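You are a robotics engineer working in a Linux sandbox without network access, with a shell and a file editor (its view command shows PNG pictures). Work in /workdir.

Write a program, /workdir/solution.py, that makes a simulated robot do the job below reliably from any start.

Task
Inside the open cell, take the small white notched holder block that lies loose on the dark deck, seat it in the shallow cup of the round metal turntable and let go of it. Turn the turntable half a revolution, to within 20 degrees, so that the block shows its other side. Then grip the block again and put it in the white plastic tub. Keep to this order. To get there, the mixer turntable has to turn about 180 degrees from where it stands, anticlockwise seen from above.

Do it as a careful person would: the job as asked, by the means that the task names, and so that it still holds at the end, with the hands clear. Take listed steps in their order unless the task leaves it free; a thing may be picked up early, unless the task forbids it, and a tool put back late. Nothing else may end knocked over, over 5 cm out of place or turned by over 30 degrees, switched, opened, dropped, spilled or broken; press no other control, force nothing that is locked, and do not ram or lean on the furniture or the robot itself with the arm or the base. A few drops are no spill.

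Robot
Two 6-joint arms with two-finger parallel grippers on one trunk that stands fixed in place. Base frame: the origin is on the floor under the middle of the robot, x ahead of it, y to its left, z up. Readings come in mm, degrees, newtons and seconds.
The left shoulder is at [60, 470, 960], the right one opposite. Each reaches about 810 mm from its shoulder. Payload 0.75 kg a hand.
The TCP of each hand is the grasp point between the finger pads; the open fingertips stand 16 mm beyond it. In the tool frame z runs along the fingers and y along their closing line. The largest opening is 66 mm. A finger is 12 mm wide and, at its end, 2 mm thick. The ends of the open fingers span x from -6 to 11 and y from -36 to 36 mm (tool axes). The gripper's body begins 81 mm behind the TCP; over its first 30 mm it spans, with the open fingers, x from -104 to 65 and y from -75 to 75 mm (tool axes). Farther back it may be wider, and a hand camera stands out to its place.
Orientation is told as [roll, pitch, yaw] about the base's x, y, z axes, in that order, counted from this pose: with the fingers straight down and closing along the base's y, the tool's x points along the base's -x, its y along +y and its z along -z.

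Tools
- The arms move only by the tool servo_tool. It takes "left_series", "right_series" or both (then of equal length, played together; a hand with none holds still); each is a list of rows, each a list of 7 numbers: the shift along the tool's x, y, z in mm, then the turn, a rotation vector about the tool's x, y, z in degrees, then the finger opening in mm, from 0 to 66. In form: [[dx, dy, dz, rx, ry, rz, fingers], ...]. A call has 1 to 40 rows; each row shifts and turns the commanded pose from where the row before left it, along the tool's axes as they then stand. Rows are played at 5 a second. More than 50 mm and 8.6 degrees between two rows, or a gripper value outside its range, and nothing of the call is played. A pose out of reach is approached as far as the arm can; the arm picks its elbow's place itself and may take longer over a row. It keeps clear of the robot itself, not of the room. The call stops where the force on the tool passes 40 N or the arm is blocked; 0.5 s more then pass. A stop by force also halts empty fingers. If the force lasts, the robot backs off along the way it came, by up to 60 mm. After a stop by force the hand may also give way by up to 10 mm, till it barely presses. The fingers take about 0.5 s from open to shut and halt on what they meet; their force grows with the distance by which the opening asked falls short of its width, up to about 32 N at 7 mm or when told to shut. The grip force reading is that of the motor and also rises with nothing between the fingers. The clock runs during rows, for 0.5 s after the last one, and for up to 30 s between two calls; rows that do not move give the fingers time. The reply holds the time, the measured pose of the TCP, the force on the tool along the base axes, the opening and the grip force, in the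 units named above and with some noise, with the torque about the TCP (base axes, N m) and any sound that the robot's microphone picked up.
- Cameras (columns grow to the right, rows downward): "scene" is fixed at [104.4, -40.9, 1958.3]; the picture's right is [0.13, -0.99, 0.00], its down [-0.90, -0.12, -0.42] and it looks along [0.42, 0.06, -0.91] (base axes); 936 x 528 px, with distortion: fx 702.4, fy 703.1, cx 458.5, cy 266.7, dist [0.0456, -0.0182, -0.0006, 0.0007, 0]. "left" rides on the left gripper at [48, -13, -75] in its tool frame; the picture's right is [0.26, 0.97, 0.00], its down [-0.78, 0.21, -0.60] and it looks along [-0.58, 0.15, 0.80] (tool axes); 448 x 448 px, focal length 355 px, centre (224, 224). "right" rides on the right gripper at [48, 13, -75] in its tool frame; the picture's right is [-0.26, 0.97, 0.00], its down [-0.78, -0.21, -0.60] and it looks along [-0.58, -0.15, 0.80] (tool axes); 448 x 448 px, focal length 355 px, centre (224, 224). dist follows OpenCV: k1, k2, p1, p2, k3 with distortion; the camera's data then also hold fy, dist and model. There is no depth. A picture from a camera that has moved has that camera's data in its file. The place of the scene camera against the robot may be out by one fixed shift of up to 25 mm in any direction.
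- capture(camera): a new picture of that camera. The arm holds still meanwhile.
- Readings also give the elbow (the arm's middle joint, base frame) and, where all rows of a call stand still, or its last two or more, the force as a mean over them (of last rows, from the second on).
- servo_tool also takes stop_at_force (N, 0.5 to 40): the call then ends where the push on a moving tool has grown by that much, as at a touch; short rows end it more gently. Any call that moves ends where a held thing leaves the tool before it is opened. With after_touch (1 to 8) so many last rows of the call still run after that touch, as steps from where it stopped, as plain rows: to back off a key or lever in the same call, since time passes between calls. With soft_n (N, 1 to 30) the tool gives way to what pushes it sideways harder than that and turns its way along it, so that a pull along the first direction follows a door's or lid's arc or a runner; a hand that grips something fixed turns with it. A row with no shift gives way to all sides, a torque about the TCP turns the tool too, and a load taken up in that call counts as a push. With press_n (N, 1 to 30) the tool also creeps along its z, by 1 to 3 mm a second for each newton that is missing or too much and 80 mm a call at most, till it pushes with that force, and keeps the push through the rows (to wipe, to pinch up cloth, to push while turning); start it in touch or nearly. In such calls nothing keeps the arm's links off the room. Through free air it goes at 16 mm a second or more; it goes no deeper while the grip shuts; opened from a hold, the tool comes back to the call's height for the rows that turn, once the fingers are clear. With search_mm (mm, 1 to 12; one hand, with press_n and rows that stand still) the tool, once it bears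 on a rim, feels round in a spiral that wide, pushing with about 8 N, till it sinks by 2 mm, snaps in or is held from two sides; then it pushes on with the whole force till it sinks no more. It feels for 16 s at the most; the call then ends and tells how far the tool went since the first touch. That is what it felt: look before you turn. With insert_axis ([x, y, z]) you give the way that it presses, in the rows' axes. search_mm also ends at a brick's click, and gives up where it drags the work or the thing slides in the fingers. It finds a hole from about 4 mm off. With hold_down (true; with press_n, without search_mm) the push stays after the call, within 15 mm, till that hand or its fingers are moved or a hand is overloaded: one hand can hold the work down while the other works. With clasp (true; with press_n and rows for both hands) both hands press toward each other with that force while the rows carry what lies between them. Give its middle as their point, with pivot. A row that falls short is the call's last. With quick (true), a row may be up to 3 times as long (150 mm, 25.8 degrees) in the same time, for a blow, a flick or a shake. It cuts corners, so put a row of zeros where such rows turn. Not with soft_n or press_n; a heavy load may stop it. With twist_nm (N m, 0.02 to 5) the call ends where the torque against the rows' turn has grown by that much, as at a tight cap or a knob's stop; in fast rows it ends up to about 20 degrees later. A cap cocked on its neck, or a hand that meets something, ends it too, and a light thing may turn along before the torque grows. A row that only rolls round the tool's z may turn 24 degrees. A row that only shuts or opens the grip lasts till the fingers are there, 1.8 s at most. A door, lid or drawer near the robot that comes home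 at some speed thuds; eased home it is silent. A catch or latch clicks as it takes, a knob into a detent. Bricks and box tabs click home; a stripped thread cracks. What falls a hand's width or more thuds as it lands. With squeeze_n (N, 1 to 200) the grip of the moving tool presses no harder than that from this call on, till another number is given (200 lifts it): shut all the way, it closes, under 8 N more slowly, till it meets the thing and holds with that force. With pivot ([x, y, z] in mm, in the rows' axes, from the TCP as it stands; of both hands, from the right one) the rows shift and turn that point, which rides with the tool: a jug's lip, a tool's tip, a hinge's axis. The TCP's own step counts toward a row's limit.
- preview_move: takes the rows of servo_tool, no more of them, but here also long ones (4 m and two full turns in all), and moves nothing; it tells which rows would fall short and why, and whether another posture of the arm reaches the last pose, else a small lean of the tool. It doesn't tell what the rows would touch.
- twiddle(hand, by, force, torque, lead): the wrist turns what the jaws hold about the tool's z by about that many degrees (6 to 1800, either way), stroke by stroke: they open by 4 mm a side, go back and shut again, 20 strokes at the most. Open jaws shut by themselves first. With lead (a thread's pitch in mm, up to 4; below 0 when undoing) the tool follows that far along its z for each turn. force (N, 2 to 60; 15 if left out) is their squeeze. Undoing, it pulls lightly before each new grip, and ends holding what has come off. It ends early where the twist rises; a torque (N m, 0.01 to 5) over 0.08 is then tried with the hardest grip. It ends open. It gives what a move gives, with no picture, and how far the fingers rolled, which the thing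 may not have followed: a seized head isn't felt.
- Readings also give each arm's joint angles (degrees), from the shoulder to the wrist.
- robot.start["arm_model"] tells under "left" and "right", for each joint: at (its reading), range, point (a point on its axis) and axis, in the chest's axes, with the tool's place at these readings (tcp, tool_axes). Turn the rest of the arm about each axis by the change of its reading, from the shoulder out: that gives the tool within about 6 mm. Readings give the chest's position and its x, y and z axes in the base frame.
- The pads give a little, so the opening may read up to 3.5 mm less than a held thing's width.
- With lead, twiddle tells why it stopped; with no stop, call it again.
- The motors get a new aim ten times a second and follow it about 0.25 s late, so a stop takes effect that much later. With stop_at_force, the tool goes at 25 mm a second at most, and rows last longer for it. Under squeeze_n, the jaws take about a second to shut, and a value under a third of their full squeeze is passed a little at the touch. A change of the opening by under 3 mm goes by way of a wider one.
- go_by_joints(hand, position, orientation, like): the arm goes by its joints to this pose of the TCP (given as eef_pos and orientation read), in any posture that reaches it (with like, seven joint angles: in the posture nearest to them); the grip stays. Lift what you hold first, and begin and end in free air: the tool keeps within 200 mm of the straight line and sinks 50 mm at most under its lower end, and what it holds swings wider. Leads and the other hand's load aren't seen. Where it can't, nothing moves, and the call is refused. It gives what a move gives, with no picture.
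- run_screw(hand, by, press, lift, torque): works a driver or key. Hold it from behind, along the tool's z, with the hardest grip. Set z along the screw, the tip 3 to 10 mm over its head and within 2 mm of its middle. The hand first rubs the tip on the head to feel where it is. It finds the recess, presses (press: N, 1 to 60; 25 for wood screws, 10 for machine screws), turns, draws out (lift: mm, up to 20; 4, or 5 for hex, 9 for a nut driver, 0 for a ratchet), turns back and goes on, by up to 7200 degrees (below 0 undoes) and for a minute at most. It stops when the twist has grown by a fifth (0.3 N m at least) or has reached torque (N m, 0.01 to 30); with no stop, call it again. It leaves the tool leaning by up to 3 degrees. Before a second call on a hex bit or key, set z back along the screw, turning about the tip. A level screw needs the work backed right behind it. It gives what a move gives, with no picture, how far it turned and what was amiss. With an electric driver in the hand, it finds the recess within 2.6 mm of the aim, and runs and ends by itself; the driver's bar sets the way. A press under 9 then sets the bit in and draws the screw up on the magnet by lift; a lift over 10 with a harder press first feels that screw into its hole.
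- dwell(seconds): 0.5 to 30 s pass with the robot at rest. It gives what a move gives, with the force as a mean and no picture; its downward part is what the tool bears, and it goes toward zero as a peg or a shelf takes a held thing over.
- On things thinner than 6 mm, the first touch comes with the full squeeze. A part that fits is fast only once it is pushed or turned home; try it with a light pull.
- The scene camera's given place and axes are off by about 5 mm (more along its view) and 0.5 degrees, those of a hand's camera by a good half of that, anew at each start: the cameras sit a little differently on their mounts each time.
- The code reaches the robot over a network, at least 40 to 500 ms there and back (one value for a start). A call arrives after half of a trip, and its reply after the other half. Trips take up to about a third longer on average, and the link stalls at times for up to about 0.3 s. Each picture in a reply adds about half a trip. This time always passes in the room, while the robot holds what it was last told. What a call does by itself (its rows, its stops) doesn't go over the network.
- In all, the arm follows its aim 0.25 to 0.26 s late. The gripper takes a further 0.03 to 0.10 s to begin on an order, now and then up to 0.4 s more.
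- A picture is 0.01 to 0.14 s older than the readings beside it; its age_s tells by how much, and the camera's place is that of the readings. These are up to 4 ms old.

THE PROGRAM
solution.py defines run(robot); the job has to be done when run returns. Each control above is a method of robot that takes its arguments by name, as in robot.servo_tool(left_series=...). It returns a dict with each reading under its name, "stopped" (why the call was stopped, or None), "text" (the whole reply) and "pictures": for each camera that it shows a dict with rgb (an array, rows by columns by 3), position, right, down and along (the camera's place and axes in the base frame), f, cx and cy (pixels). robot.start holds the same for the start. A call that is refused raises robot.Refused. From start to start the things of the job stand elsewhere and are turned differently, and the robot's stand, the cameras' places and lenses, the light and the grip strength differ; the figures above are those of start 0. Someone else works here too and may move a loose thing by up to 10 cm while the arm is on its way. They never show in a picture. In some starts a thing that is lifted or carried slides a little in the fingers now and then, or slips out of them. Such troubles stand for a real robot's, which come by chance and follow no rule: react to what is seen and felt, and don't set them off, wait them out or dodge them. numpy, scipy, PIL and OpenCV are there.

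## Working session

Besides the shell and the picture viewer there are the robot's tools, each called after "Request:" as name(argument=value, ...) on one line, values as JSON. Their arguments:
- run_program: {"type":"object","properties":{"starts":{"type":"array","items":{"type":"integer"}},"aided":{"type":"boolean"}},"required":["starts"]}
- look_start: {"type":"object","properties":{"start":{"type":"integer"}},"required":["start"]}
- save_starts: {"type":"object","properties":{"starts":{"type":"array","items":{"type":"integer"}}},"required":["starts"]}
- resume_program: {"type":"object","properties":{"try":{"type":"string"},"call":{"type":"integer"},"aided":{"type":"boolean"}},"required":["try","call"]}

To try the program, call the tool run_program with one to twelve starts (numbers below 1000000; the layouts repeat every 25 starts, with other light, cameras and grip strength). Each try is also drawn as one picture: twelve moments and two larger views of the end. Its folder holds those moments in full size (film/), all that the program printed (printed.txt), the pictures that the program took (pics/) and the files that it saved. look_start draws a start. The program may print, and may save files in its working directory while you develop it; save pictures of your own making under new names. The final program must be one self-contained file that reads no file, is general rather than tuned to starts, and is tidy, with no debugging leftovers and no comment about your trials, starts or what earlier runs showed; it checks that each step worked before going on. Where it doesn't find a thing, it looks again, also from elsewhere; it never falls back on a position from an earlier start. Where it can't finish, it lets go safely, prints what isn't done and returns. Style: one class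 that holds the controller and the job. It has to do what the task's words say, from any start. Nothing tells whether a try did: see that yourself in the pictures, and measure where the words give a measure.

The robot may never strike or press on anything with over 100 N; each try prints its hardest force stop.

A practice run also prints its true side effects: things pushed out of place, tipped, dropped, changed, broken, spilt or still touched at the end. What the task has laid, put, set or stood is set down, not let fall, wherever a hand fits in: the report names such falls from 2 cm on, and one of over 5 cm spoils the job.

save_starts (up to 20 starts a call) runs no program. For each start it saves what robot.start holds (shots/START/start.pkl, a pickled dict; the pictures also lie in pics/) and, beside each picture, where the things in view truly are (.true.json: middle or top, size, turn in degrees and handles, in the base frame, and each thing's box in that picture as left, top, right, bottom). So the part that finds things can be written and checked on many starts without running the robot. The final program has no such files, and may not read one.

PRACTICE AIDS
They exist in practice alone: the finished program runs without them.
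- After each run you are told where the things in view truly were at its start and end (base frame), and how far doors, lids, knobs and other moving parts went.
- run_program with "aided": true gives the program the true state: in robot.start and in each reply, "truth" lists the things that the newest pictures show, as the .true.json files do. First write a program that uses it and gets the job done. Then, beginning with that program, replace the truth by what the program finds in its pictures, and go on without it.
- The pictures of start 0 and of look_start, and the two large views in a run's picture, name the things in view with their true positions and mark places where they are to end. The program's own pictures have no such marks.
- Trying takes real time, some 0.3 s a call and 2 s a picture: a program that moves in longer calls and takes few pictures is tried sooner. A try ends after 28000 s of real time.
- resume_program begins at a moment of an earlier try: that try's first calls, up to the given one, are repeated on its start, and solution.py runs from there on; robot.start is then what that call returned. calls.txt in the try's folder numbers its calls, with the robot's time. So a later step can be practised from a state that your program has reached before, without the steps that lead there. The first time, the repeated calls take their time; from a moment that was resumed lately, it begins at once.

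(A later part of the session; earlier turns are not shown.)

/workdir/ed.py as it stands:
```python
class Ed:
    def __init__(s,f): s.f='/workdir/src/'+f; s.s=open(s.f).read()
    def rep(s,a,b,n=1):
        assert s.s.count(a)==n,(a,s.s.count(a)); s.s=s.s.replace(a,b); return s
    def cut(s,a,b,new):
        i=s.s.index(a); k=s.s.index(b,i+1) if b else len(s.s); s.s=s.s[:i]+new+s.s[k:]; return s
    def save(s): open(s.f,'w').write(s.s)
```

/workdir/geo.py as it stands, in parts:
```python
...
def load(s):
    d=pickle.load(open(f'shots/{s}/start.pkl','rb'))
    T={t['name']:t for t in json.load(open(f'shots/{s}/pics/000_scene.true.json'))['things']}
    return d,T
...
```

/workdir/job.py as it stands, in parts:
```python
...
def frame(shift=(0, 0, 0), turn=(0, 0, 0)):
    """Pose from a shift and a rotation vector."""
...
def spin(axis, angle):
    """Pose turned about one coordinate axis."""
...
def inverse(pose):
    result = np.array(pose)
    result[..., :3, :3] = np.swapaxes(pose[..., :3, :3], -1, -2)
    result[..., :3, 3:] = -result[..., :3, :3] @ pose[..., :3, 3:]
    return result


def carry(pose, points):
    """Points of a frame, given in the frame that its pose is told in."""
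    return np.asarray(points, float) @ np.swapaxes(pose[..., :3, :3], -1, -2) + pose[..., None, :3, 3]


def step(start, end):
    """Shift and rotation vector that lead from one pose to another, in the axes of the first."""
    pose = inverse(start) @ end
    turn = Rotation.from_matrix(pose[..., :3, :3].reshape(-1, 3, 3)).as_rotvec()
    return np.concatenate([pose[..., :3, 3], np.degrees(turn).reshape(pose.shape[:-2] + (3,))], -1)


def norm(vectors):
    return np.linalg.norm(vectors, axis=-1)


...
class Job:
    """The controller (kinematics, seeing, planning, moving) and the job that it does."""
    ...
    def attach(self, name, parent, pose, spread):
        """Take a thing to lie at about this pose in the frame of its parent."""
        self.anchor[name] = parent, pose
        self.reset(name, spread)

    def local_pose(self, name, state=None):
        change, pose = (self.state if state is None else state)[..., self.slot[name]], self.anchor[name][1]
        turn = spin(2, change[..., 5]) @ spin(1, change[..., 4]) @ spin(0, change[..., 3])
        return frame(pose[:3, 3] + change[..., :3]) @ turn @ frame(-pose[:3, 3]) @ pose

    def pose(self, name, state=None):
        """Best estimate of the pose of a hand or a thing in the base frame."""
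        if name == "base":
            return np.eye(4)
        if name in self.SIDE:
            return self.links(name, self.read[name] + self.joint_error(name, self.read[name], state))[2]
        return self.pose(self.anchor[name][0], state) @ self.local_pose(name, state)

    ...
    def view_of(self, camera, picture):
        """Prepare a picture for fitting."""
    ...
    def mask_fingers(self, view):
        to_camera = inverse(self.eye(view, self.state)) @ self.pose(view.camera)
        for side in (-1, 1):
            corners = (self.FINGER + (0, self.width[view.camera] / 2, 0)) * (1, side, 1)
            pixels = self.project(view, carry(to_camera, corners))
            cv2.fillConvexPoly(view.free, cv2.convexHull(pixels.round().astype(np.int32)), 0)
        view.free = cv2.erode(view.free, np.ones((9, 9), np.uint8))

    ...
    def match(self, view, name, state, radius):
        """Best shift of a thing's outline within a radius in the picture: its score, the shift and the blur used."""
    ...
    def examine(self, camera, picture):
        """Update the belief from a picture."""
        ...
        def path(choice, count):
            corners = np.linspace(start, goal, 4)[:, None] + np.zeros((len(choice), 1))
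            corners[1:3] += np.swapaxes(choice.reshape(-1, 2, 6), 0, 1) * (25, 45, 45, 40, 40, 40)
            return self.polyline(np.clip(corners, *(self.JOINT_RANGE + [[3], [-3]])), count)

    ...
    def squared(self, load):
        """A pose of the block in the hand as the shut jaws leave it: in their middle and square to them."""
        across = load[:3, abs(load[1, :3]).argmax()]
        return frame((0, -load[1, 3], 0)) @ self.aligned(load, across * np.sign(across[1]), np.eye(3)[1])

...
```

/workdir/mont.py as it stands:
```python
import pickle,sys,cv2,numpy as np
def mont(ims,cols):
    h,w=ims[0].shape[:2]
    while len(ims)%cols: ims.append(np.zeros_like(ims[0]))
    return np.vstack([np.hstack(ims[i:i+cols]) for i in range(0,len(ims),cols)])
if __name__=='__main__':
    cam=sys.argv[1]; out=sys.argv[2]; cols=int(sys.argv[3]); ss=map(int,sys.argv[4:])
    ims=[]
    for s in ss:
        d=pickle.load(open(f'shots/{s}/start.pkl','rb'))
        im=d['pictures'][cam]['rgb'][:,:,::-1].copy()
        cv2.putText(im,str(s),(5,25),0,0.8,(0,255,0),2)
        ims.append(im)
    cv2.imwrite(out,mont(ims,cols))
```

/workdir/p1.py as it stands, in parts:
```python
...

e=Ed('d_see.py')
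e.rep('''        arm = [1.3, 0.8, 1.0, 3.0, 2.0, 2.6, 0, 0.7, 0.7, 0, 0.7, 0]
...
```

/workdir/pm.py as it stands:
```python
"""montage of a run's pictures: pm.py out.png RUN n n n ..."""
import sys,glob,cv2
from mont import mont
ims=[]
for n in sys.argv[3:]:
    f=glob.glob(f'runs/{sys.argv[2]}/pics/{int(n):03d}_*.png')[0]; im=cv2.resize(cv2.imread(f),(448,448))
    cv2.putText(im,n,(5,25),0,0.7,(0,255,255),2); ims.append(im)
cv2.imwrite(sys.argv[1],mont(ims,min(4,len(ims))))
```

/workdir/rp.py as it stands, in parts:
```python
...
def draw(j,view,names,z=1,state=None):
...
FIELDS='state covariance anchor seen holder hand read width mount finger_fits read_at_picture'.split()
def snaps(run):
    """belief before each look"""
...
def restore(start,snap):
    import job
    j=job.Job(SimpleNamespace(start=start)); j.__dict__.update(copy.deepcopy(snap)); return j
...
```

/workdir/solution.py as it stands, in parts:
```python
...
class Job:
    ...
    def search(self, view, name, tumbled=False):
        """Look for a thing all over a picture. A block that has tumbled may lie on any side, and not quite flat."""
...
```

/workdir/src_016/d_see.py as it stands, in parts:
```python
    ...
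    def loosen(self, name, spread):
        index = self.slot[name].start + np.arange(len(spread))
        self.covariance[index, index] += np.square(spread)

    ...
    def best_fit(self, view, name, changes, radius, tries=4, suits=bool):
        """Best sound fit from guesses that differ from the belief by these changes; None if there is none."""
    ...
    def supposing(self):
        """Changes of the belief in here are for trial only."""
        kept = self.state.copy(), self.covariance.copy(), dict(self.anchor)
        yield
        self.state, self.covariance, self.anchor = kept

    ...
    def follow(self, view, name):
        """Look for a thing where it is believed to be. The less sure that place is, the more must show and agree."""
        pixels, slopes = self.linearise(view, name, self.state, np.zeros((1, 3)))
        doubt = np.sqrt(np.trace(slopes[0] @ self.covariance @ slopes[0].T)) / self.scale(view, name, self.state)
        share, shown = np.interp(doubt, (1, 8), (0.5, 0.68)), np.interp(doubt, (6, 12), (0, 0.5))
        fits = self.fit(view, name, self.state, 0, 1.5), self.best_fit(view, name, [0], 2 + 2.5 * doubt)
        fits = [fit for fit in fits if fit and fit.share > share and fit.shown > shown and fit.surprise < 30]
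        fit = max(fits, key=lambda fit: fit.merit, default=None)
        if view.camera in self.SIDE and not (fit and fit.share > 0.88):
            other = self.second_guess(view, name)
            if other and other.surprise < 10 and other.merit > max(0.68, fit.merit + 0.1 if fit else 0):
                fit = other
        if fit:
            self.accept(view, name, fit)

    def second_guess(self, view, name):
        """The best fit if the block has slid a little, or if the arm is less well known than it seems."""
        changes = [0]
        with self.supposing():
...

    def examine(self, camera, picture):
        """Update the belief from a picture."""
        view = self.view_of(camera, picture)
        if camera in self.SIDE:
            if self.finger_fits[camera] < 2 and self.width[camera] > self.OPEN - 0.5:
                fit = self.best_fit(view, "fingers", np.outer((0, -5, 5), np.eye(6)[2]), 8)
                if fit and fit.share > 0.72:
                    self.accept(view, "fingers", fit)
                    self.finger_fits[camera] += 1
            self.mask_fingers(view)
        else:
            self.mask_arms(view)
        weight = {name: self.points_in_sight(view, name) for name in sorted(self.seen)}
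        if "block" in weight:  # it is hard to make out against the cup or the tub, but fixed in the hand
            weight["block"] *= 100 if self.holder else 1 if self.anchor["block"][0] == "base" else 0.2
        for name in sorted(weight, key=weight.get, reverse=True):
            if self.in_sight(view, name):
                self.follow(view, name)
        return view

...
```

View /tmp/a.png

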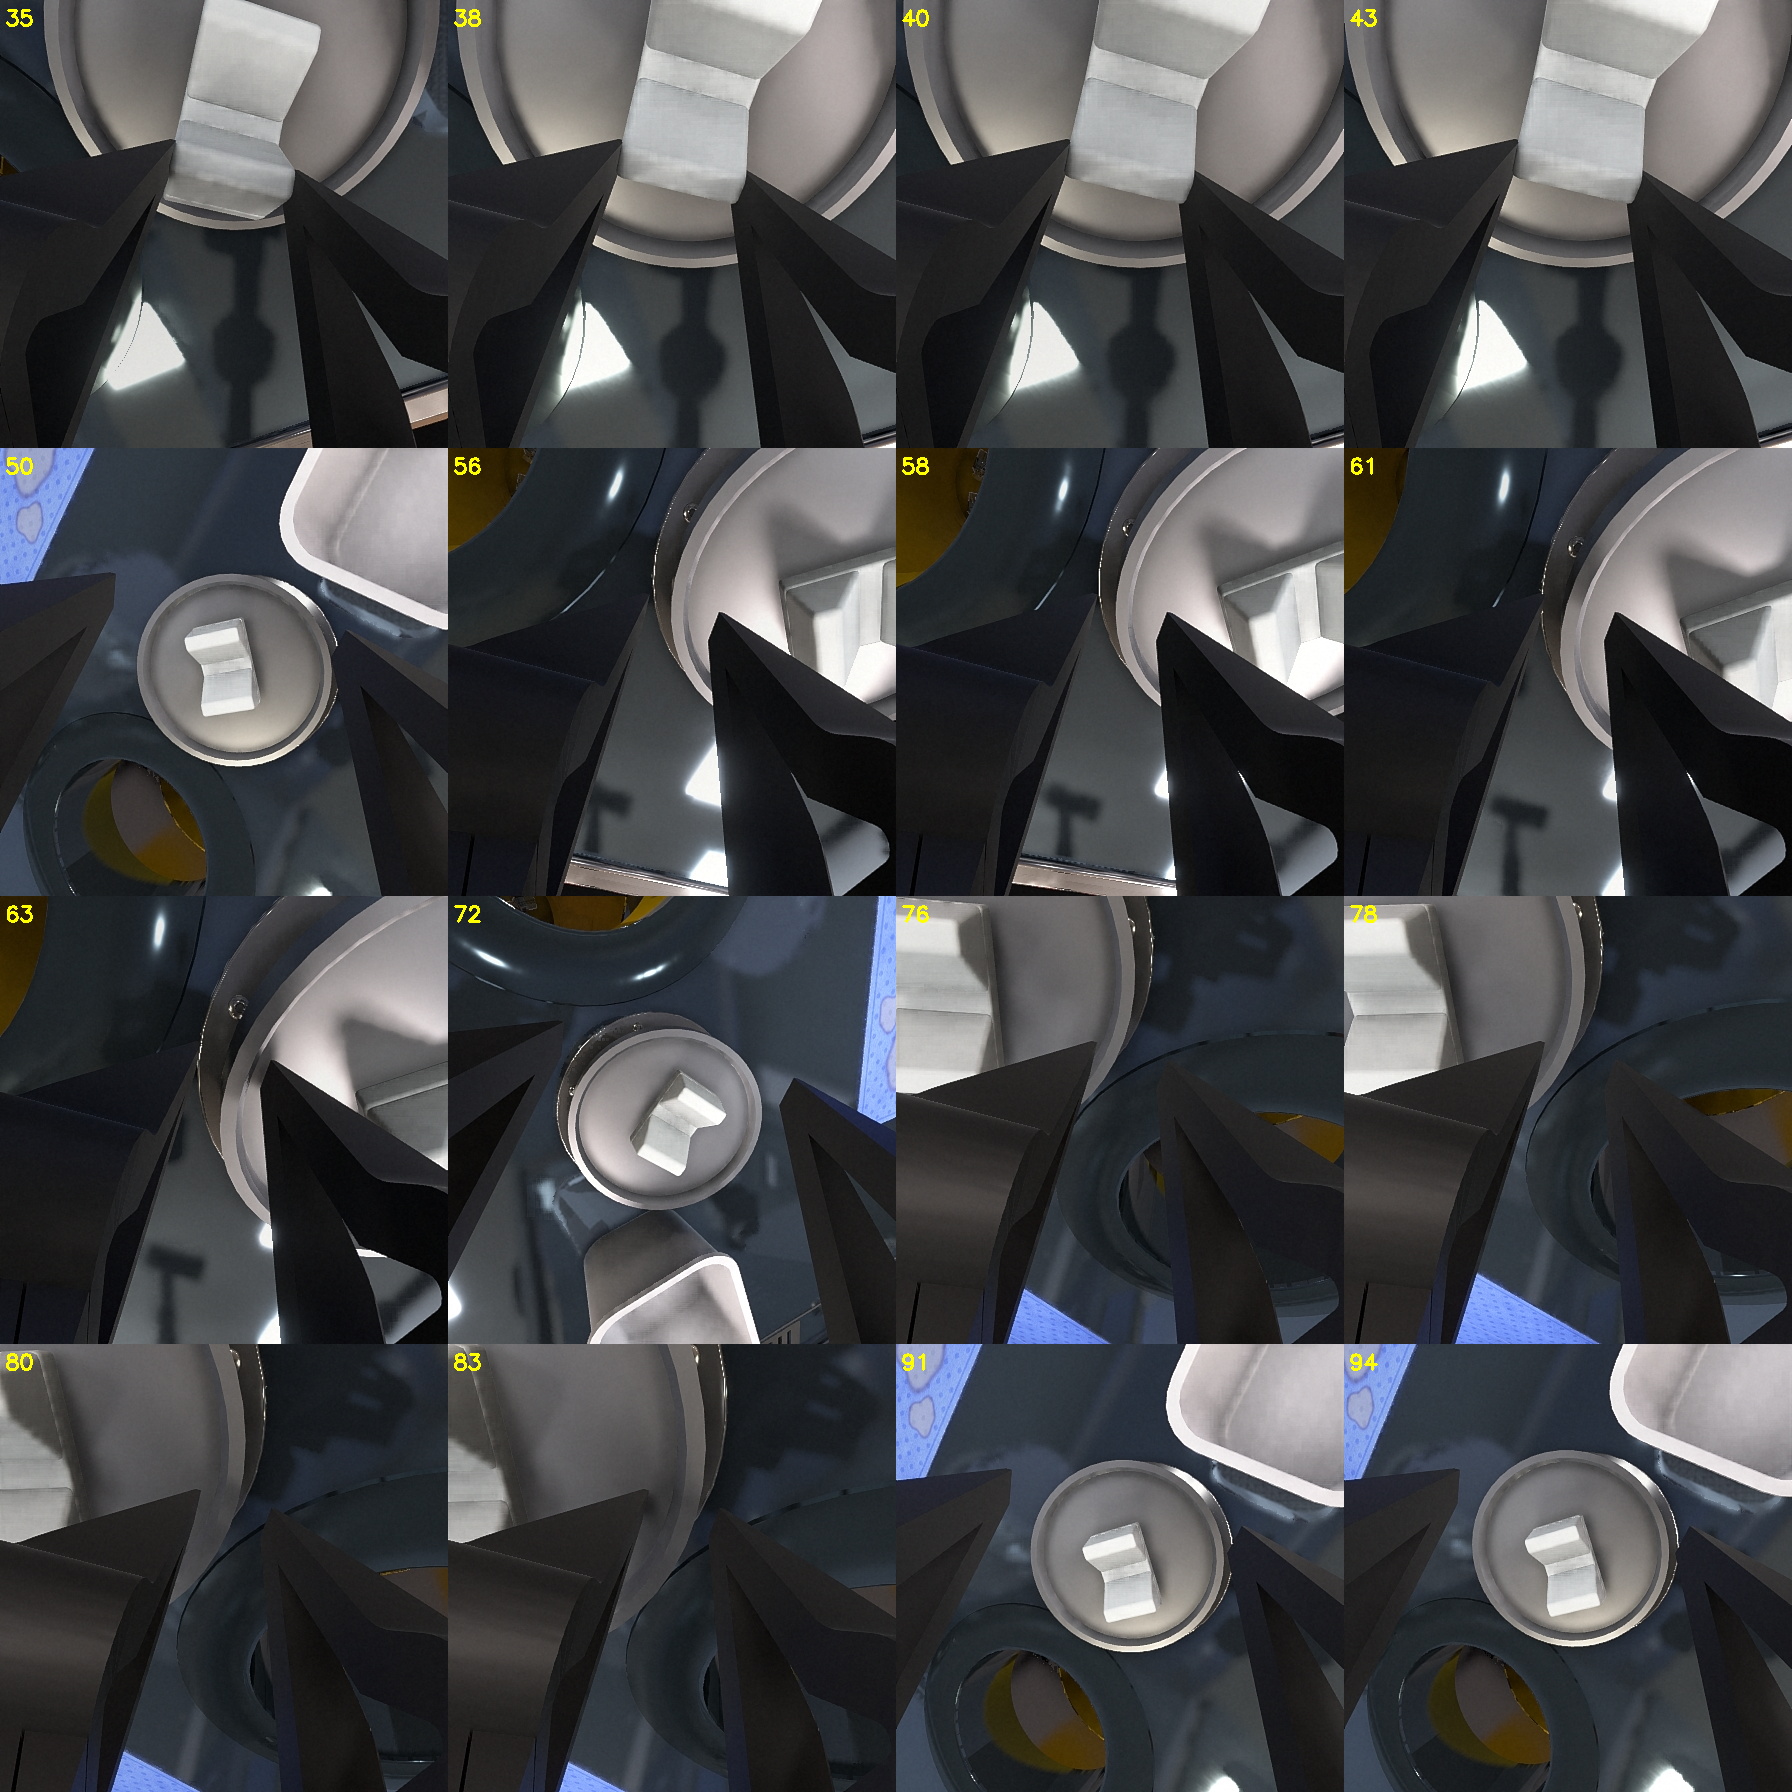

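```bash
cd /workdir && python3 pm.py /tmp/a.png 018_start119 28 30 33 97 99 101 103 106 108 111 116 119 && python3 -c "
import cv2; im=cv2.imread('/tmp/a.png'); cv2.imwrite('/tmp/a.png',cv2.resize(im,None,fx=.8,fy=.8,interpolation=cv2.INTER_AREA))" && echo ok
```

```text
ok
```

View /tmp/a.png

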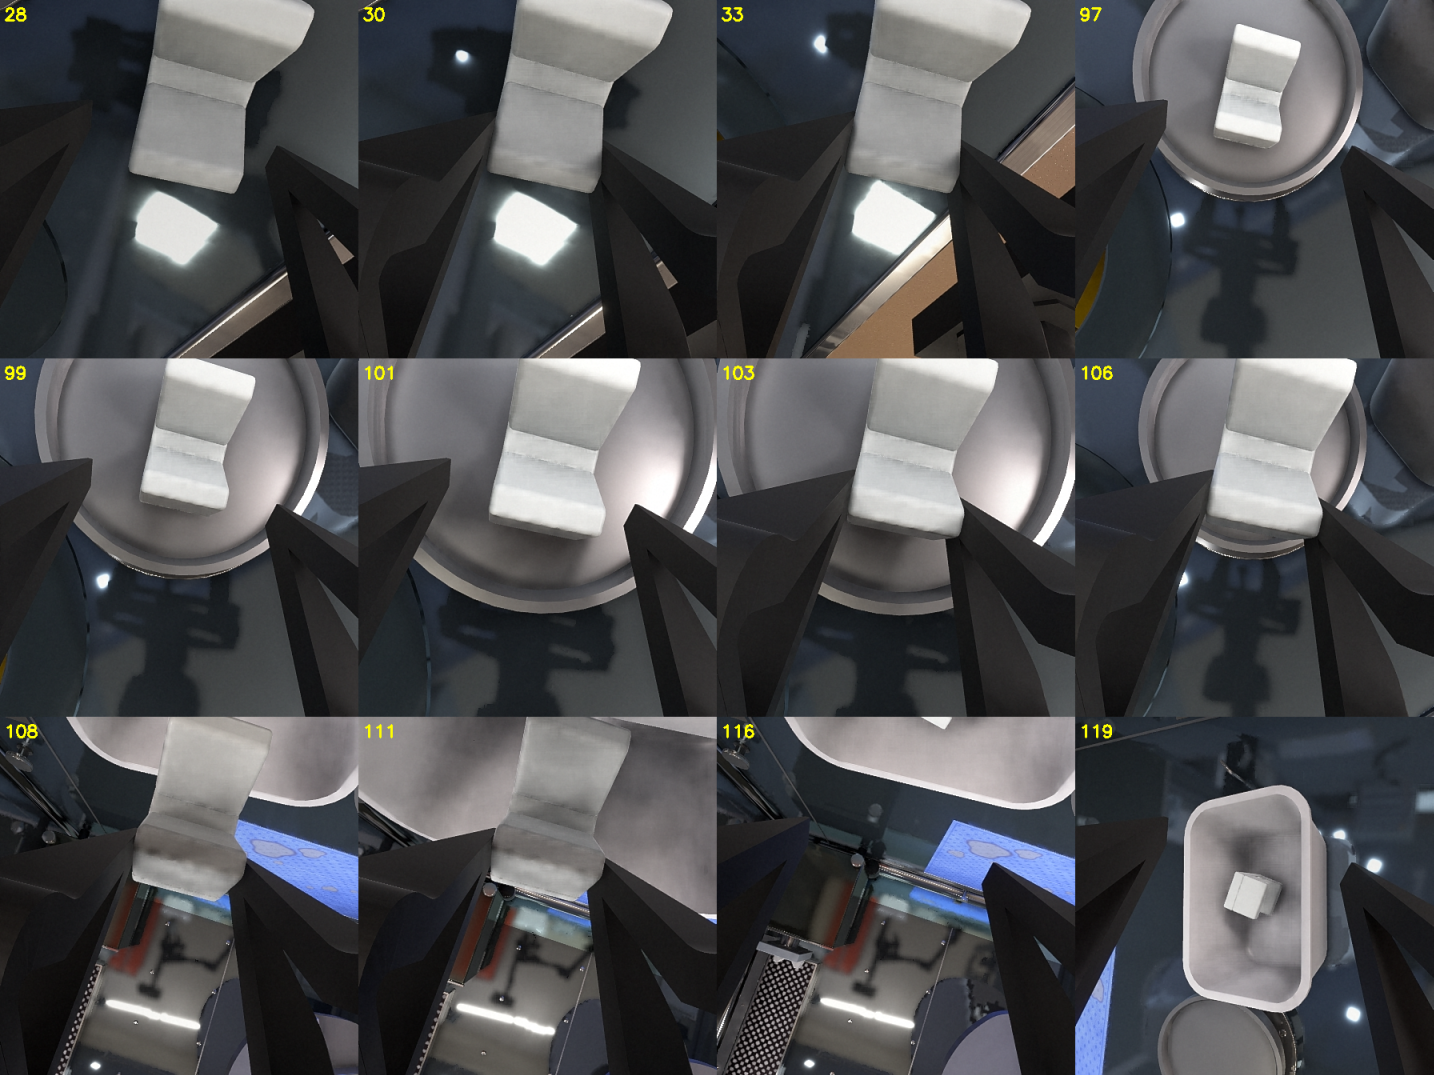

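```bash
cd /workdir && cp solution.py final_017.py && printf 'def run(robot):\n    pass\n' > solution.py
```

```text
(no output)
```

Request:
resume_program(try="018_start119", call=27)

```text
start 119: the program ran to its end; ended at 89 s after 0 calls; force stops 0; side effects: holder is still touched; picture: runs/019_start119/film.png
truly, at the start (base frame, mm): large syringe holder middle [436.0, 283.0, 916.0], turned -72.0 degrees; mixer cup top [592.0, 184.0, 936.0], turned -90.0 degrees; mixer turntable middle [593.0, 184.0, 934.0], turned to -0.0 degrees (shut 0.0, open 360.0); plastic tub middle [559.0, 15.0, 944.0], turned 98.0 degrees; folded wipe middle [512.0, -659.0, 1087.0], its own corners [[474.0, -609.0, 1085.0], [472.0, -611.0, 1086.0], [472.0, -613.0, 1086.0], [475.0, -611.0, 1087.0]], 27% lying open; loading door lock middle [379.0, -353.0, 1294.0], turned to 90.0 degrees (shut 0.0, open 90.0); loading door middle [364.0, -836.0, 1422.0], turned to 0.0 degrees (shut 0.0, open 100.0); loading door handle middle [347.0, -352.0, 1370.0], turned to 0.0 degrees (shut 0.0, open 90.0)
truly, at the end (base frame, mm): large syringe holder middle [579.0, 192.0, 965.0], turned -39.0 degrees; mixer cup top [592.0, 184.0, 936.0], turned -91.0 degrees; mixer turntable middle [593.0, 184.0, 934.0], turned to -0.3 degrees (shut 0.0, open 360.0); plastic tub middle [559.0, 15.0, 944.0], turned 98.0 degrees; folded wipe middle [512.0, -659.0, 1087.0], its own corners [[474.0, -609.0, 1085.0], [472.0, -611.0, 1086.0], [472.0, -613.0, 1086.0], [475.0, -611.0, 1087.0]], 27% lying open; loading door lock middle [379.0, -353.0, 1294.0], turned to 90.0 degrees (shut 0.0, open 90.0); loading door middle [364.0, -836.0, 1422.0], turned to 0.0 degrees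 (shut 0.0, open 100.0); loading door handle middle [347.0, -352.0, 1370.0], turned to 0.0 degrees (shut 0.0, open 90.0)
truly, parts that move: mixer turntable turns from 0 (shut) to 360 (open) degrees: -0 at the start, -0.3 to -0 on the way, -0.3 at the end; loading door lock turns from 0 (shut) to 90 (open) degrees: 90 at the start, 90 to 90 on the way, 90 at the end; loading door turns from 0 (shut) to 100 (open) degrees: 0 at the start, 0 to 0 on the way, 0 at the end; loading door handle turns from 0 (shut) to 90 (open) degrees: 0 at the start, 0 to 0 on the way, 0 at the end
```

Request:
resume_program(try="018_start119", call=29)

```text
start 119: the program ran to its end; ended at 92 s after 0 calls; force stops 0; side effects: holder is still touched; picture: runs/020_start119/film.png
truly, at the start (base frame, mm): large syringe holder middle [436.0, 283.0, 916.0], turned -72.0 degrees; mixer cup top [592.0, 184.0, 936.0], turned -90.0 degrees; mixer turntable middle [593.0, 184.0, 934.0], turned to -0.0 degrees (shut 0.0, open 360.0); plastic tub middle [559.0, 15.0, 944.0], turned 98.0 degrees; folded wipe middle [512.0, -659.0, 1087.0], its own corners [[474.0, -609.0, 1085.0], [472.0, -611.0, 1086.0], [472.0, -613.0, 1086.0], [475.0, -611.0, 1087.0]], 27% lying open; loading door lock middle [379.0, -353.0, 1294.0], turned to 90.0 degrees (shut 0.0, open 90.0); loading door middle [364.0, -836.0, 1422.0], turned to 0.0 degrees (shut 0.0, open 100.0); loading door handle middle [347.0, -352.0, 1370.0], turned to 0.0 degrees (shut 0.0, open 90.0)
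truly, at the end (base frame, mm): large syringe holder middle [591.0, 184.0, 952.0], turned -44.0 degrees; mixer cup top [592.0, 184.0, 936.0], turned -59.0 degrees; mixer turntable middle [593.0, 184.0, 934.0], turned to 31.9 degrees (shut 0.0, open 360.0); plastic tub middle [559.0, 15.0, 944.0], turned 98.0 degrees; folded wipe middle [512.0, -659.0, 1087.0], its own corners [[474.0, -609.0, 1085.0], [472.0, -611.0, 1086.0], [472.0, -613.0, 1086.0], [475.0, -611.0, 1087.0]], 27% lying open; loading door lock middle [379.0, -353.0, 1294.0], turned to 90.0 degrees (shut 0.0, open 90.0); loading door middle [364.0, -836.0, 1422.0], turned to 0.0 degrees (shut 0.0, open 100.0); loading door handle middle [347.0, -352.0, 1370.0], turned to 0.0 degrees (shut 0.0, open 90.0)
truly, parts that move: mixer turntable turns from 0 (shut) to 360 (open) degrees: -0 at the start, -0.3 to 31.9 on the way, 31.9 at the end; loading door lock turns from 0 (shut) to 90 (open) degrees: 90 at the start, 90 to 90 on the way, 90 at the end; loading door turns from 0 (shut) to 100 (open) degrees: 0 at the start, 0 to 0 on the way, 0 at the end; loading door handle turns from 0 (shut) to 90 (open) degrees: 0 at the start, 0 to 0 on the way, 0 at the end
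```

```bash
cd /workdir && cp final_017.py solution.py; cat runs/018_start119/pics/035_left.json | head -c 700; echo; cat th.py | head -40; cat lg.py; python3 - <<'E'
import glob,re,collections
C=collections.Counter()
for f in sorted(glob.glob('/workdir/runs/01[1-6]_*/log.txt')):
    st=None;k=0
    for l in open(f):
        m=re.search(r' (PUT|PICK|STROKE|LOCATE|PARK|RECOVER)\b(.*)',l)
        if m:
            st=None
            if m[1]=='PUT': st=re.search(r"'(cup|tub|base)'",m[2])[1];k=0
        if st and 'grip' in l: st=None
        if st and ' look ' in l:
            fit=re.search(r'block (\d\.\d+)/',l)
            C[st,min(k,3),'n']+=1
            if not fit: C[st,min(k,3),'miss']+=1; 
            elif float(fit[1])<0.75: C[st,min(k,3),'weak']+=1
            if st=='cup' and (not fit or float(fit[1])<0.7): print(f[14:27],l[:110].strip())
            k+=1
for k in sorted(C): print(k,C[k])
E
```

```text
{"position": [578.1, 180.4, 1082.1], "right": [-0.4779, -0.8707, -0.1161], "down": [-0.8433, 0.4178, 0.3379], "along": [-0.2457, 0.2594, -0.934], "f": 354.8, "cx": 224.0, "cy": 224.0, "age_s": 0.13}
"""held block: error after examine, for right and perturbed beliefs"""
from rp import *
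import job
from job import frame,spin,carry,norm
rng=np.random.default_rng(1); E0=[];E1=[]
def err(a,b): return norm(carry(a,job.Job.BLOCK_POINTS)-carry(b,job.Job.BLOCK_POINTS)).max()
for run in sys.argv[1:]:
    start,S=snaps(run); out=[]; prev=None
    for i,c,p,snap in S:
        if not snap['holder']: prev=None; continue
        if prev is None: prev=1; continue
        j=restore(start,snap); j.seen={'block'}; T=j.local_pose('block'); j.examine(c,p); e0=err(T,j.local_pose('block')); t=[]
        for k in range(2):
            j=restore(start,snap); j.seen={'block'}; a=rng.uniform(4,14)*rng.choice([-1,1]); d=rng.normal(size=3)*(1.5,0,1.5)
            P=frame(d+(3.7,0,10))@spin(1,a)@frame((-3.7,0,-10))@T; j.anchor['block']=(j.holder,P); j.state[j.slot['block']]=0
            j.examine(c,p); e=err(T,j.local_pose('block')); E1.append((err(T,P),e)); t.append('%.0f>%.0f'%E1[-1])
        E0.append(e0); out.append(f'{i}:{e0:.0f}|'+','.join(t))
    print(run,' '.join(out))
E0=np.array(E0);E1=np.array(E1); print('unperturbed >3mm',(E0>3).sum(),'of',len(E0),' perturbed: mean before %.1f after %.1f, >4mm %d of %d, worse %d'%(*E1.mean(0),(E1[:,1]>4).sum(),len(E1),(E1[:,1]>E1[:,0]+1).sum()))
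import pickle,sys,cv2,numpy as np
from mont import mont
def pics(path):
    L=pickle.load(open(path,'rb')); out=[]
    for i,(tag,r,cmd) in enumerate(L):
        for c,p in (r.get('pictures') or {}).items(): out.append((i,c,p,r))
    return L,out
if __name__=='__main__':
    L,o=pics(sys.argv[1]); ims=[]
    print([(i,c[0]) for i,c,p,r in o])
    idx=list(map(int,sys.argv[4:]))
    for i,c,p,r in o:
        if i in idx and c!='scene':
            im=p['rgb'][:,:,::-1].copy(); cv2.putText(im,f'{i}{c[0]}',(5,25),0,0.8,(0,255,0),2); ims.append(im)
    if ims: cv2.imwrite(sys.argv[2],mont(ims,int(sys.argv[3])))
016_start42/l 86 #25   look left | cup 0.82/0.4/0 |  missed ['block']
016_start42/l 90 #27   look left | cup 0.72/0.4/0 |  missed ['block']
016_start42/l 92 #29   look left | cup 0.71/0.4/1 |  missed ['block']
016_start42/l 95 #31   look left | cup 0.71/0.4/0 |  missed ['block']
('base', 0, 'n') 39
('base', 0, 'weak') 3
('base', 1, 'n') 39
('base', 1, 'weak') 1
('base', 2, 'n') 39
('base', 2, 'weak') 2
('base', 3, 'n') 7
('cup', 0, 'n') 38
('cup', 1, 'miss') 1
('cup', 1, 'n') 38
('cup', 2, 'miss') 1
('cup', 2, 'n') 38
('cup', 3, 'miss') 2
('cup', 3, 'n') 7
('tub', 0, 'n') 40
('tub', 1, 'n') 40
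('tub', 1, 'weak') 1
('tub', 2, 'n') 37
('tub', 2, 'weak') 2
('tub', 3, 'n') 6
('tub', 3, 'weak') 1
```

Request:
save_starts(starts=[119,121,123])

```text
shots/119: start.pkl, pics/000_scene.true.json, pics/000_right.true.json, pics/000_left.true.json
shots/121: start.pkl, pics/000_scene.true.json, pics/000_right.true.json, pics/000_left.true.json
shots/123: start.pkl, pics/000_scene.true.json, pics/000_right.true.json, pics/000_left.true.json
```

```bash
cd /workdir && cat > ro.py <<'E'
"""offline belief from a final run's pictures only"""
from rp import *
import glob,json,job
from job import *
def pic(run,n):
    f=glob.glob(f'runs/{run}/pics/{n:03d}_*.png')[0]; p=json.load(open(f[:-3]+'json')); p['rgb']=cv2.imread(f)[:,:,::-1].copy(); return f[:-4].split('_')[-1],p
def numbers(run): return sorted({int(os.path.basename(f)[:3]) for f in glob.glob(f'runs/{run}/pics/*.png')})[1:]
def begin(s):
    start=pickle.load(open(f'shots/{s}/start.pkl','rb')); j=job.Job(SimpleNamespace(start=start))
    for c in ('left','scene'):
        v=j.examine(c,start['pictures'][c])
        for n in ('cup','block','tub'):
            if n not in j.seen and (n=='cup' or 'cup' in j.seen): j.search(v,n)
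    return start,j
E
cat > t30.py <<'E'
from ro import *
np.set_printoptions(precision=1,suppress=True)
run='018_start119'; start,j=begin(119); S=[]; ims=[]
for n in numbers(run):
    if n>43: break
    c,p=pic(run,n)
    if n==30:
        j.width['left']=33.5; j.holder='left'; j.attach('block','left',j.squared(inverse(j.pose('left'))@j.pose('block')),(2.5,.5,2.5,2,5,2))
    S.append((n,c,p,copy.deepcopy({k:getattr(j,k) for k in FIELDS})))
    v=j.examine(c,p)
    if 'block' not in v.found and not j.holder and n>10: j.seen.discard('block'); j.search(v,'block',True)
    print(n,v.found,j.local_pose('block')[:3,3], j.local_pose('block')[:3,0])
    if n>=30: ims.append(draw(j,v,sorted(j.seen)))
pickle.dump((start,S),open(f'runs/{run}/snaps.pkl','wb'))
st,S=snaps('016_start42')
for i,c,p,s in S:
    if i in (23,25,27,31):
        j=restore(st,s); v=j.examine(c,p); ims.append(draw(j,v,sorted(j.seen)))
cv2.imwrite('/tmp/a.png',cv2.resize(mont(ims[:4]+ims[6:],4),None,fx=.8,fy=.8,interpolation=cv2.INTER_AREA)); print('ok')
E
python3 t30.py
```

```text
3 {'fingers', 'cup', 'tub'} [435.3 277.9 915.4] [-0.3  1.  -0. ]
5 {'cup', 'tub'} [435.8 280.6 915.3] [-0.3  1.  -0. ]
8 {'cup', 'block'} [435.6 281.  915.3] [-0.3  1.  -0. ]
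11 {'cup', 'tub', 'block'} [435.9 281.1 915.4] [-0.3  1.   0. ]
13 {'cup', 'block'} [473.1 208.4 914.6] [-0.3  0.9  0. ]
17 {'cup', 'block'} [472.8 208.3 914.7] [-0.3  0.9  0. ]
20 {'cup', 'tub', 'block'} [472.9 208.2 914.8] [-0.3  0.9  0. ]
23 {'block'} [473.  208.1 914.7] [-0.3  0.9  0. ]
25 {'block'} [472.9 208.1 914.7] [-0.3  0.9  0. ]
28 {'block'} [472.8 208.2 914.7] [-0.3  0.9  0. ]
30 {'block'} [23.3 -0.1 13. ] [-1.  -0.  -0.1]
33 {'block'} [23.3 -0.1 13. ] [-1.  -0.  -0.1]
35 {'cup'} [23.3 -0.1 13. ] [-1.  -0.  -0.1]
38 {'cup'} [23.3 -0.1 13. ] [-1.  -0.  -0.1]
40 {'cup'} [23.3 -0.1 13. ] [-1.  -0.  -0.1]
43 {'cup'} [23.3 -0.1 13. ] [-1.  -0.  -0.1]
ok
```

View /tmp/a.png

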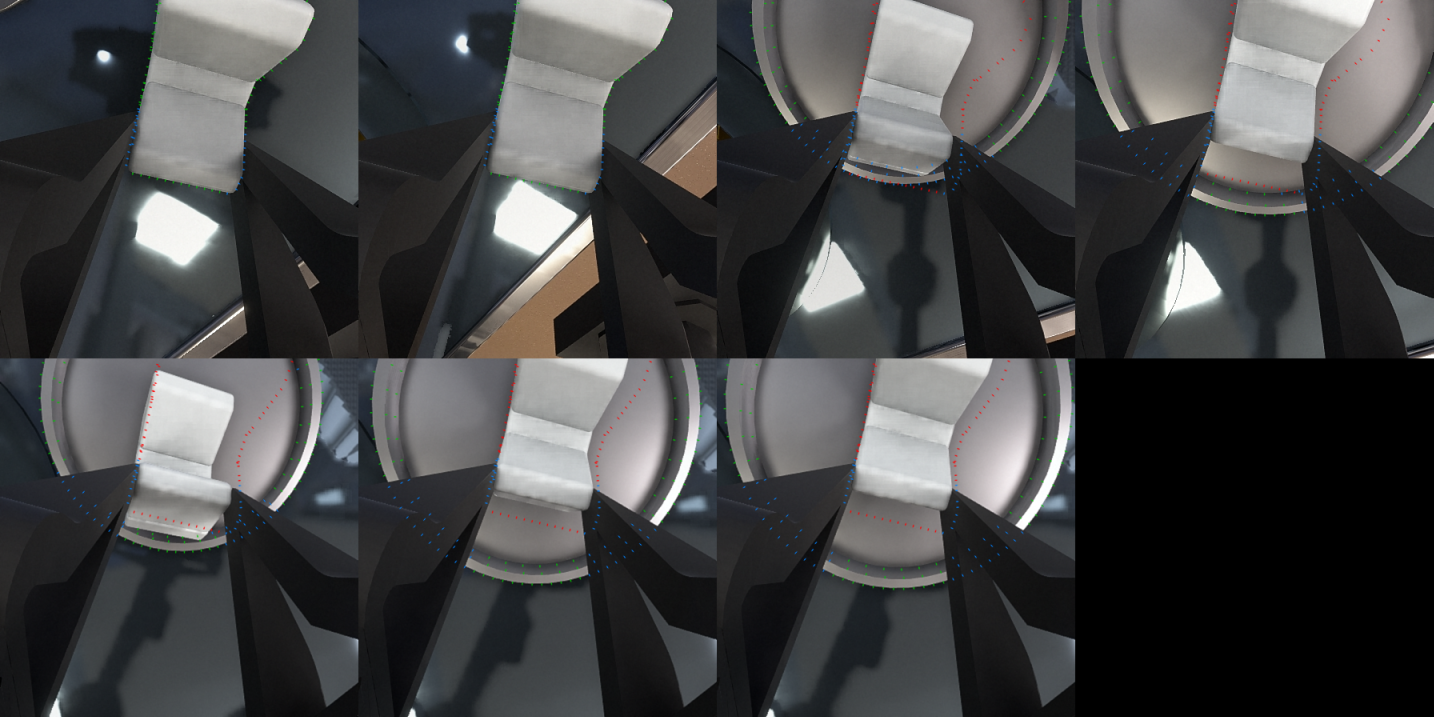

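```bash
cd /workdir && python3 - <<'E'
from ed import Ed
e=Ed('d_see.py')
e.rep("""                fit = other
        if fit:
""","""                fit = other
        if (name, view.camera) == ("block", self.holder) and not (fit and fit.share > 0.8):
            other = self.swung_fit(view)
            if other and other.merit > max(0.72, fit.merit + 0.1 if fit else 0):
                fit = other
        if fit:
""")
e.rep("""    def examine(self, camera, picture):""","""    def swung_fit(self, view):
        \"\"\"The best fit if the held block has slid far and swung round the fingertips.\"\"\"
        lever = self.local_pose("block")[:3, 3] - self.FINGER[:2].mean(0)
        changes = [(*(spin(1, angle)[:3, :3] @ (lever + (0, 0, slid)) - lever), 0, angle, 0)
                   for angle in range(-72, 73, 8) for slid in (0, 6, 12)]
        with self.supposing():
            self.loosen("block", (15, 0, 15, 0, 35, 0))
            return self.best_fit(view, "block", changes, 10, 8)

    def examine(self, camera, picture):""")
e.save()
E
python3 mk.py && cat > t31.py <<'E'
from ro import *
import time
np.set_printoptions(precision=1,suppress=True); ims=[]
for run,cs in (('018_start119',(35,38,40,43)),('016_start42',(25,27,29,31))):
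    st,S=snaps(run)
    for i,c,p,s in S:
        if i in cs:
            j=restore(st,s); T=j.local_pose('block'); sw=j.swung_fit; R=[]
            j.swung_fit=lambda v:(R.append(sw(v)),R[-1])[1]
            t=time.time(); v=j.examine(c,p); ims.append(draw(j,v,sorted(j.seen)))
            print(run,i,v.found,[(round(f.share,2),round(f.merit,2),round(f.surprise,1)) for f in R if f],j.local_pose('block')[:3,3]-T[:3,3],step(T,j.local_pose('block'))[3:],'%.1fs'%(time.time()-t))
cv2.imwrite('/tmp/a.png',cv2.resize(mont(ims,4),None,fx=.8,fy=.8,interpolation=cv2.INTER_AREA)); print('ok')
E
python3 t31.py
```

```text
018_start119 35 {'block', 'cup'} [(np.float64(1.0), np.float64(0.93), np.float64(8.2))] [-10.7  -0.1  24.9] [ -0.3 -37.2  -0.1] 0.5s
018_start119 38 {'block', 'cup'} [(np.float64(0.95), np.float64(0.85), np.float64(2.2))] [ 2.8  0.1 14.1] [ 0.   1.2 -0.1] 0.7s
018_start119 40 {'block', 'cup'} [(np.float64(0.95), np.float64(0.85), np.float64(2.1))] [ 2.8  0.  14. ] [-0.   1.3 -0.1] 0.7s
018_start119 43 {'block', 'cup'} [(np.float64(0.93), np.float64(0.84), np.float64(1.8))] [ 2.6  0.1 13.6] [-0.   1.5 -0.1] 0.6s
016_start42 25 {'cup'} [] [-0.  0. -0.] [0. 0. 0.] 0.6s
016_start42 27 {'block', 'cup'} [(np.float64(0.9), np.float64(0.83), np.float64(4.1))] [-0.5 -0.1 15.7] [-0.  -2.3  0.2] 0.5s
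016_start42 29 {'block', 'cup'} [(np.float64(0.93), np.float64(0.86), np.float64(4.2))] [ 0.5 -0.2 13.2] [-0.2 -1.9  0.2] 0.6s
016_start42 31 {'block', 'cup'} [(np.float64(0.92), np.float64(0.85), np.float64(4.2))] [ 0.6 -0.1 12.7] [-0.3 -1.6  0.2] 0.5s
ok
```

```bash
cd /workdir && cat > t32.py <<'E'
from ro import *
np.set_printoptions(precision=1,suppress=True); ims=[]
st,S=snaps('016_start42')
i,c,p,s=[x for x in S if x[0]==25][0]
j=restore(st,s); v=j.view_of(c,p); j.mask_fingers(v); print(j.local_pose('block'), j.width)
lever=j.local_pose("block")[:3,3]-j.FINGER[:2].mean(0); j.loosen("block",(15,0,15,0,35,0)); R=[]
for a in range(-88,73,8):
  for sl in (0,6,12,18):
    ch=np.array((*(spin(1,a)[:3,:3]@(lever+(0,0,sl))-lever),0,a,0)); x=j.state.copy(); x[j.slot['block']]+=ch
    sc,sh,bl=j.match(v,'block',x,10); f=j.fit(v,'block',x,sh,bl)
    if f: R.append((sc,a,sl,f))
for key in (lambda r:-r[0],lambda r:-r[3].share):
  for sc,a,sl,f in sorted(R,key=key)[:8]: print('%.2f'%sc,a,sl,'%.2f %.2f %.0f'%(f.share,f.shown,f.surprise),f.count,f.state[j.slot['block']])
  print()
E
python3 t32.py
```

```text
[[-1.  -0.   0.3 21.9]
 [-0.   1.  -0.   0. ]
 [-0.3 -0.  -1.  19.8]
 [ 0.   0.   0.   1. ]] {'left': 34.2, 'right': 66.0}
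0.61 -40 12 0.74 0.80 42 57 [-15.9  -0.5  20.6  -0.  -40.8   0.4]
0.58 -48 12 0.74 0.80 41 57 [-15.9  -0.5  20.6   0.  -40.8   0.4]
0.57 -40 18 0.74 0.80 42 57 [-15.9  -0.5  20.6  -0.  -40.8   0.4]
0.56 -32 18 0.74 0.80 42 57 [-15.9  -0.5  20.6   0.  -40.8   0.4]
0.54 -24 18 0.73 0.80 42 56 [-15.8  -0.5  20.5   0.  -40.8   0.4]
0.54 -48 6 0.74 0.80 42 57 [-15.8  -0.5  20.5   0.  -40.8   0.4]
0.54 -48 18 0.74 0.80 42 57 [-15.9  -0.5  20.6  -0.  -40.8   0.4]
0.53 -40 6 0.62 0.78 51 46 [-15.5  -0.6  19.    0.1 -41.6   0.5]

0.39 72 6 0.75 0.65 9 33 [  1.7   0.2 -14.2   0.   80.7   0.4]
0.50 -16 18 0.75 0.81 45 59 [-17.   -0.6  21.5  -0.1 -34.9   0.4]
0.49 -56 0 0.74 0.80 42 57 [-15.8  -0.5  20.5   0.  -40.8   0.4]
0.54 -48 6 0.74 0.80 42 57 [-15.8  -0.5  20.5   0.  -40.8   0.4]
0.58 -48 12 0.74 0.80 41 57 [-15.9  -0.5  20.6   0.  -40.8   0.4]
0.54 -48 18 0.74 0.80 42 57 [-15.9  -0.5  20.6  -0.  -40.8   0.4]
0.61 -40 12 0.74 0.80 42 57 [-15.9  -0.5  20.6  -0.  -40.8   0.4]
0.57 -40 18 0.74 0.80 42 57 [-15.9  -0.5  20.6  -0.  -40.8   0.4]
```

```bash
cd /workdir && python3 - <<'E'
from ed import Ed
e=Ed('d_see.py')
e.rep("(15, 0, 15, 0, 35, 0)","(15, 1, 15, 2, 35, 2)").rep("for slid in (0, 6, 12)","for slid in (0, 7, 14)").save()
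E
python3 mk.py && python3 t31.py && cat > t33.py <<'E'
"""held block: belief set back as if the block had swung from there; and unperturbed"""
from ro import *
rng=np.random.default_rng(1); E0=[];E1=[]
def err(a,b): return norm(carry(a,Job.BLOCK_POINTS)-carry(b,Job.BLOCK_POINTS)).max()
for run in sys.argv[1:]:
    run=os.path.basename(run)
    try: start,S=snaps(run)
    except Exception: continue
    prev=None; out=[]
    for i,c,p,snap in S:
        if not snap['holder'] or c=='scene': prev=None; continue
        if prev is None: prev=1; continue
        j=restore(start,snap); j.seen={'block'}; sw=j.swung_fit; R=[]
        j.swung_fit=lambda v:(R.append(sw(v)),R[-1])[1]
        B=j.local_pose('block'); v=j.examine(c,p); T=j.local_pose('block'); E0.append(err(B,T))
        if E0[-1]>3: out.append(f'{i}:moved{E0[-1]:.0f}'+('S' if R and R[0] and R[0].state is j.state else ''))
        j=restore(start,snap); j.seen={'block'}; a=rng.uniform(15,55)*rng.choice([-1,1]); sl=rng.uniform(0,15); tip=np.array((3.7,0,14))
        P=frame((0,0,-sl))@frame(tip)@spin(1,a)@frame(-tip)@T; j.anchor['block']=(j.holder,P); j.state[j.slot['block']]=0
        v=j.examine(c,p); e=err(T,j.local_pose('block')); E1.append((e,'block' in v.found))
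        if e>4: out.append(f'{i}:{err(T,P):.0f}>{e:.0f}'+('FALSE' if 'block' in v.found else ''))
    if out: print(run,' '.join(out))
E1=np.array(E1); print(len(E1),'right',(E1[:,0]<=4).sum(),'missed',(E1[:,1]==0).sum(),'false',((E1[:,0]>4)&(E1[:,1]==1)).sum())
E
(python3 t33.py runs/012_* > /tmp/o1 &  python3 t33.py runs/016_* > /tmp/o2; wait); cat /tmp/o1 /tmp/o2
```

```text
018_start119 35 {'block', 'cup'} [(np.float64(1.0), np.float64(0.94), np.float64(5.0))] [-10.7  -0.3  24.9] [ -1.5 -37.9  -0.5] 0.5s
018_start119 38 {'block', 'cup'} [(np.float64(0.97), np.float64(0.87), np.float64(1.0))] [ 2.7  0.2 14. ] [-0.3 -0.1 -0.5] 0.7s
018_start119 40 {'block', 'cup'} [(np.float64(0.95), np.float64(0.86), np.float64(1.0))] [ 2.7  0.1 14. ] [-0.3 -0.  -0.5] 0.5s
018_start119 43 {'block', 'cup'} [(np.float64(0.93), np.float64(0.84), np.float64(1.0))] [ 2.6  0.1 13.6] [-0.4  0.2 -0.5] 0.5s
016_start42 25 {'block', 'cup'} [(np.float64(1.0), np.float64(0.89), np.float64(18.7))] [-15.6  -2.1  20.1] [ -4.6 -41.5   1.4] 0.5s
016_start42 27 {'block', 'cup'} [(np.float64(0.86), np.float64(0.8), np.float64(1.5))] [-0.7 -0.3 15.8] [-0.  -1.1  1.1] 0.5s
016_start42 29 {'block', 'cup'} [(np.float64(0.95), np.float64(0.89), np.float64(1.2))] [ 0.3 -0.5 12.9] [-0.6 -0.6  0.9] 0.5s
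016_start42 31 {'block', 'cup'} [(np.float64(0.99), np.float64(0.92), np.float64(1.2))] [ 0.4 -0.3 12.4] [-0.6 -0.3  0.9] 0.4s
ok
012_start27 88:42>8FALSE 91:43>8FALSE 120:62>14FALSE
012_start28 18:24>24FALSE 20:34>34FALSE 67:37>88FALSE 69:28>88FALSE 71:43>43FALSE
012_start30 20:42>42 74:18>18FALSE
012_start31 17:50>37FALSE 20:moved7 22:30>65FALSE 24:17>66FALSE 72:36>64FALSE 77:24>24FALSE
012_start32 87:17>5FALSE 90:moved3
012_start33 82:48>15FALSE 84:moved14 86:42>14FALSE
012_start34 18:43>43FALSE 69:14>65FALSE 101:45>45
012_start36 70:23>88FALSE 98:39>35FALSE
75 right 52 missed 2 false 21
016_start42 25:moved49S 27:moved16S 29:moved14S 31:moved13S 82:43>43 109:37>62FALSE 112:moved6S 114:moved6S 116:32>8FALSE
016_start43 72:moved15S 74:moved14S 76:moved14S 116:30>21FALSE 118:19>22FALSE 120:moved21S 147:moved4
016_start44 20:33>30FALSE 69:40>40 73:27>27 75:18>18FALSE
016_start45 74:17>17FALSE
016_start49 27:47>31FALSE 75:52>29FALSE 77:20>20FALSE 79:32>85FALSE
016_start50 22:32>88FALSE 24:27>88FALSE 79:33>5FALSE 111:moved3
016_start51 83:moved6
016_start52 21:37>52FALSE 104:38>38
016_start53 18:42>42FALSE 20:43>89FALSE 67:20>30FALSE 69:51>51FALSE 71:46>46FALSE
016_start54 70:29>6FALSE
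016_start55 74:17>17FALSE
016_start63 72:15>20FALSE 78:45>44FALSE 107:17>23FALSE 110:38>38 112:22>24FALSE
99 right 68 missed 5 false 26
```

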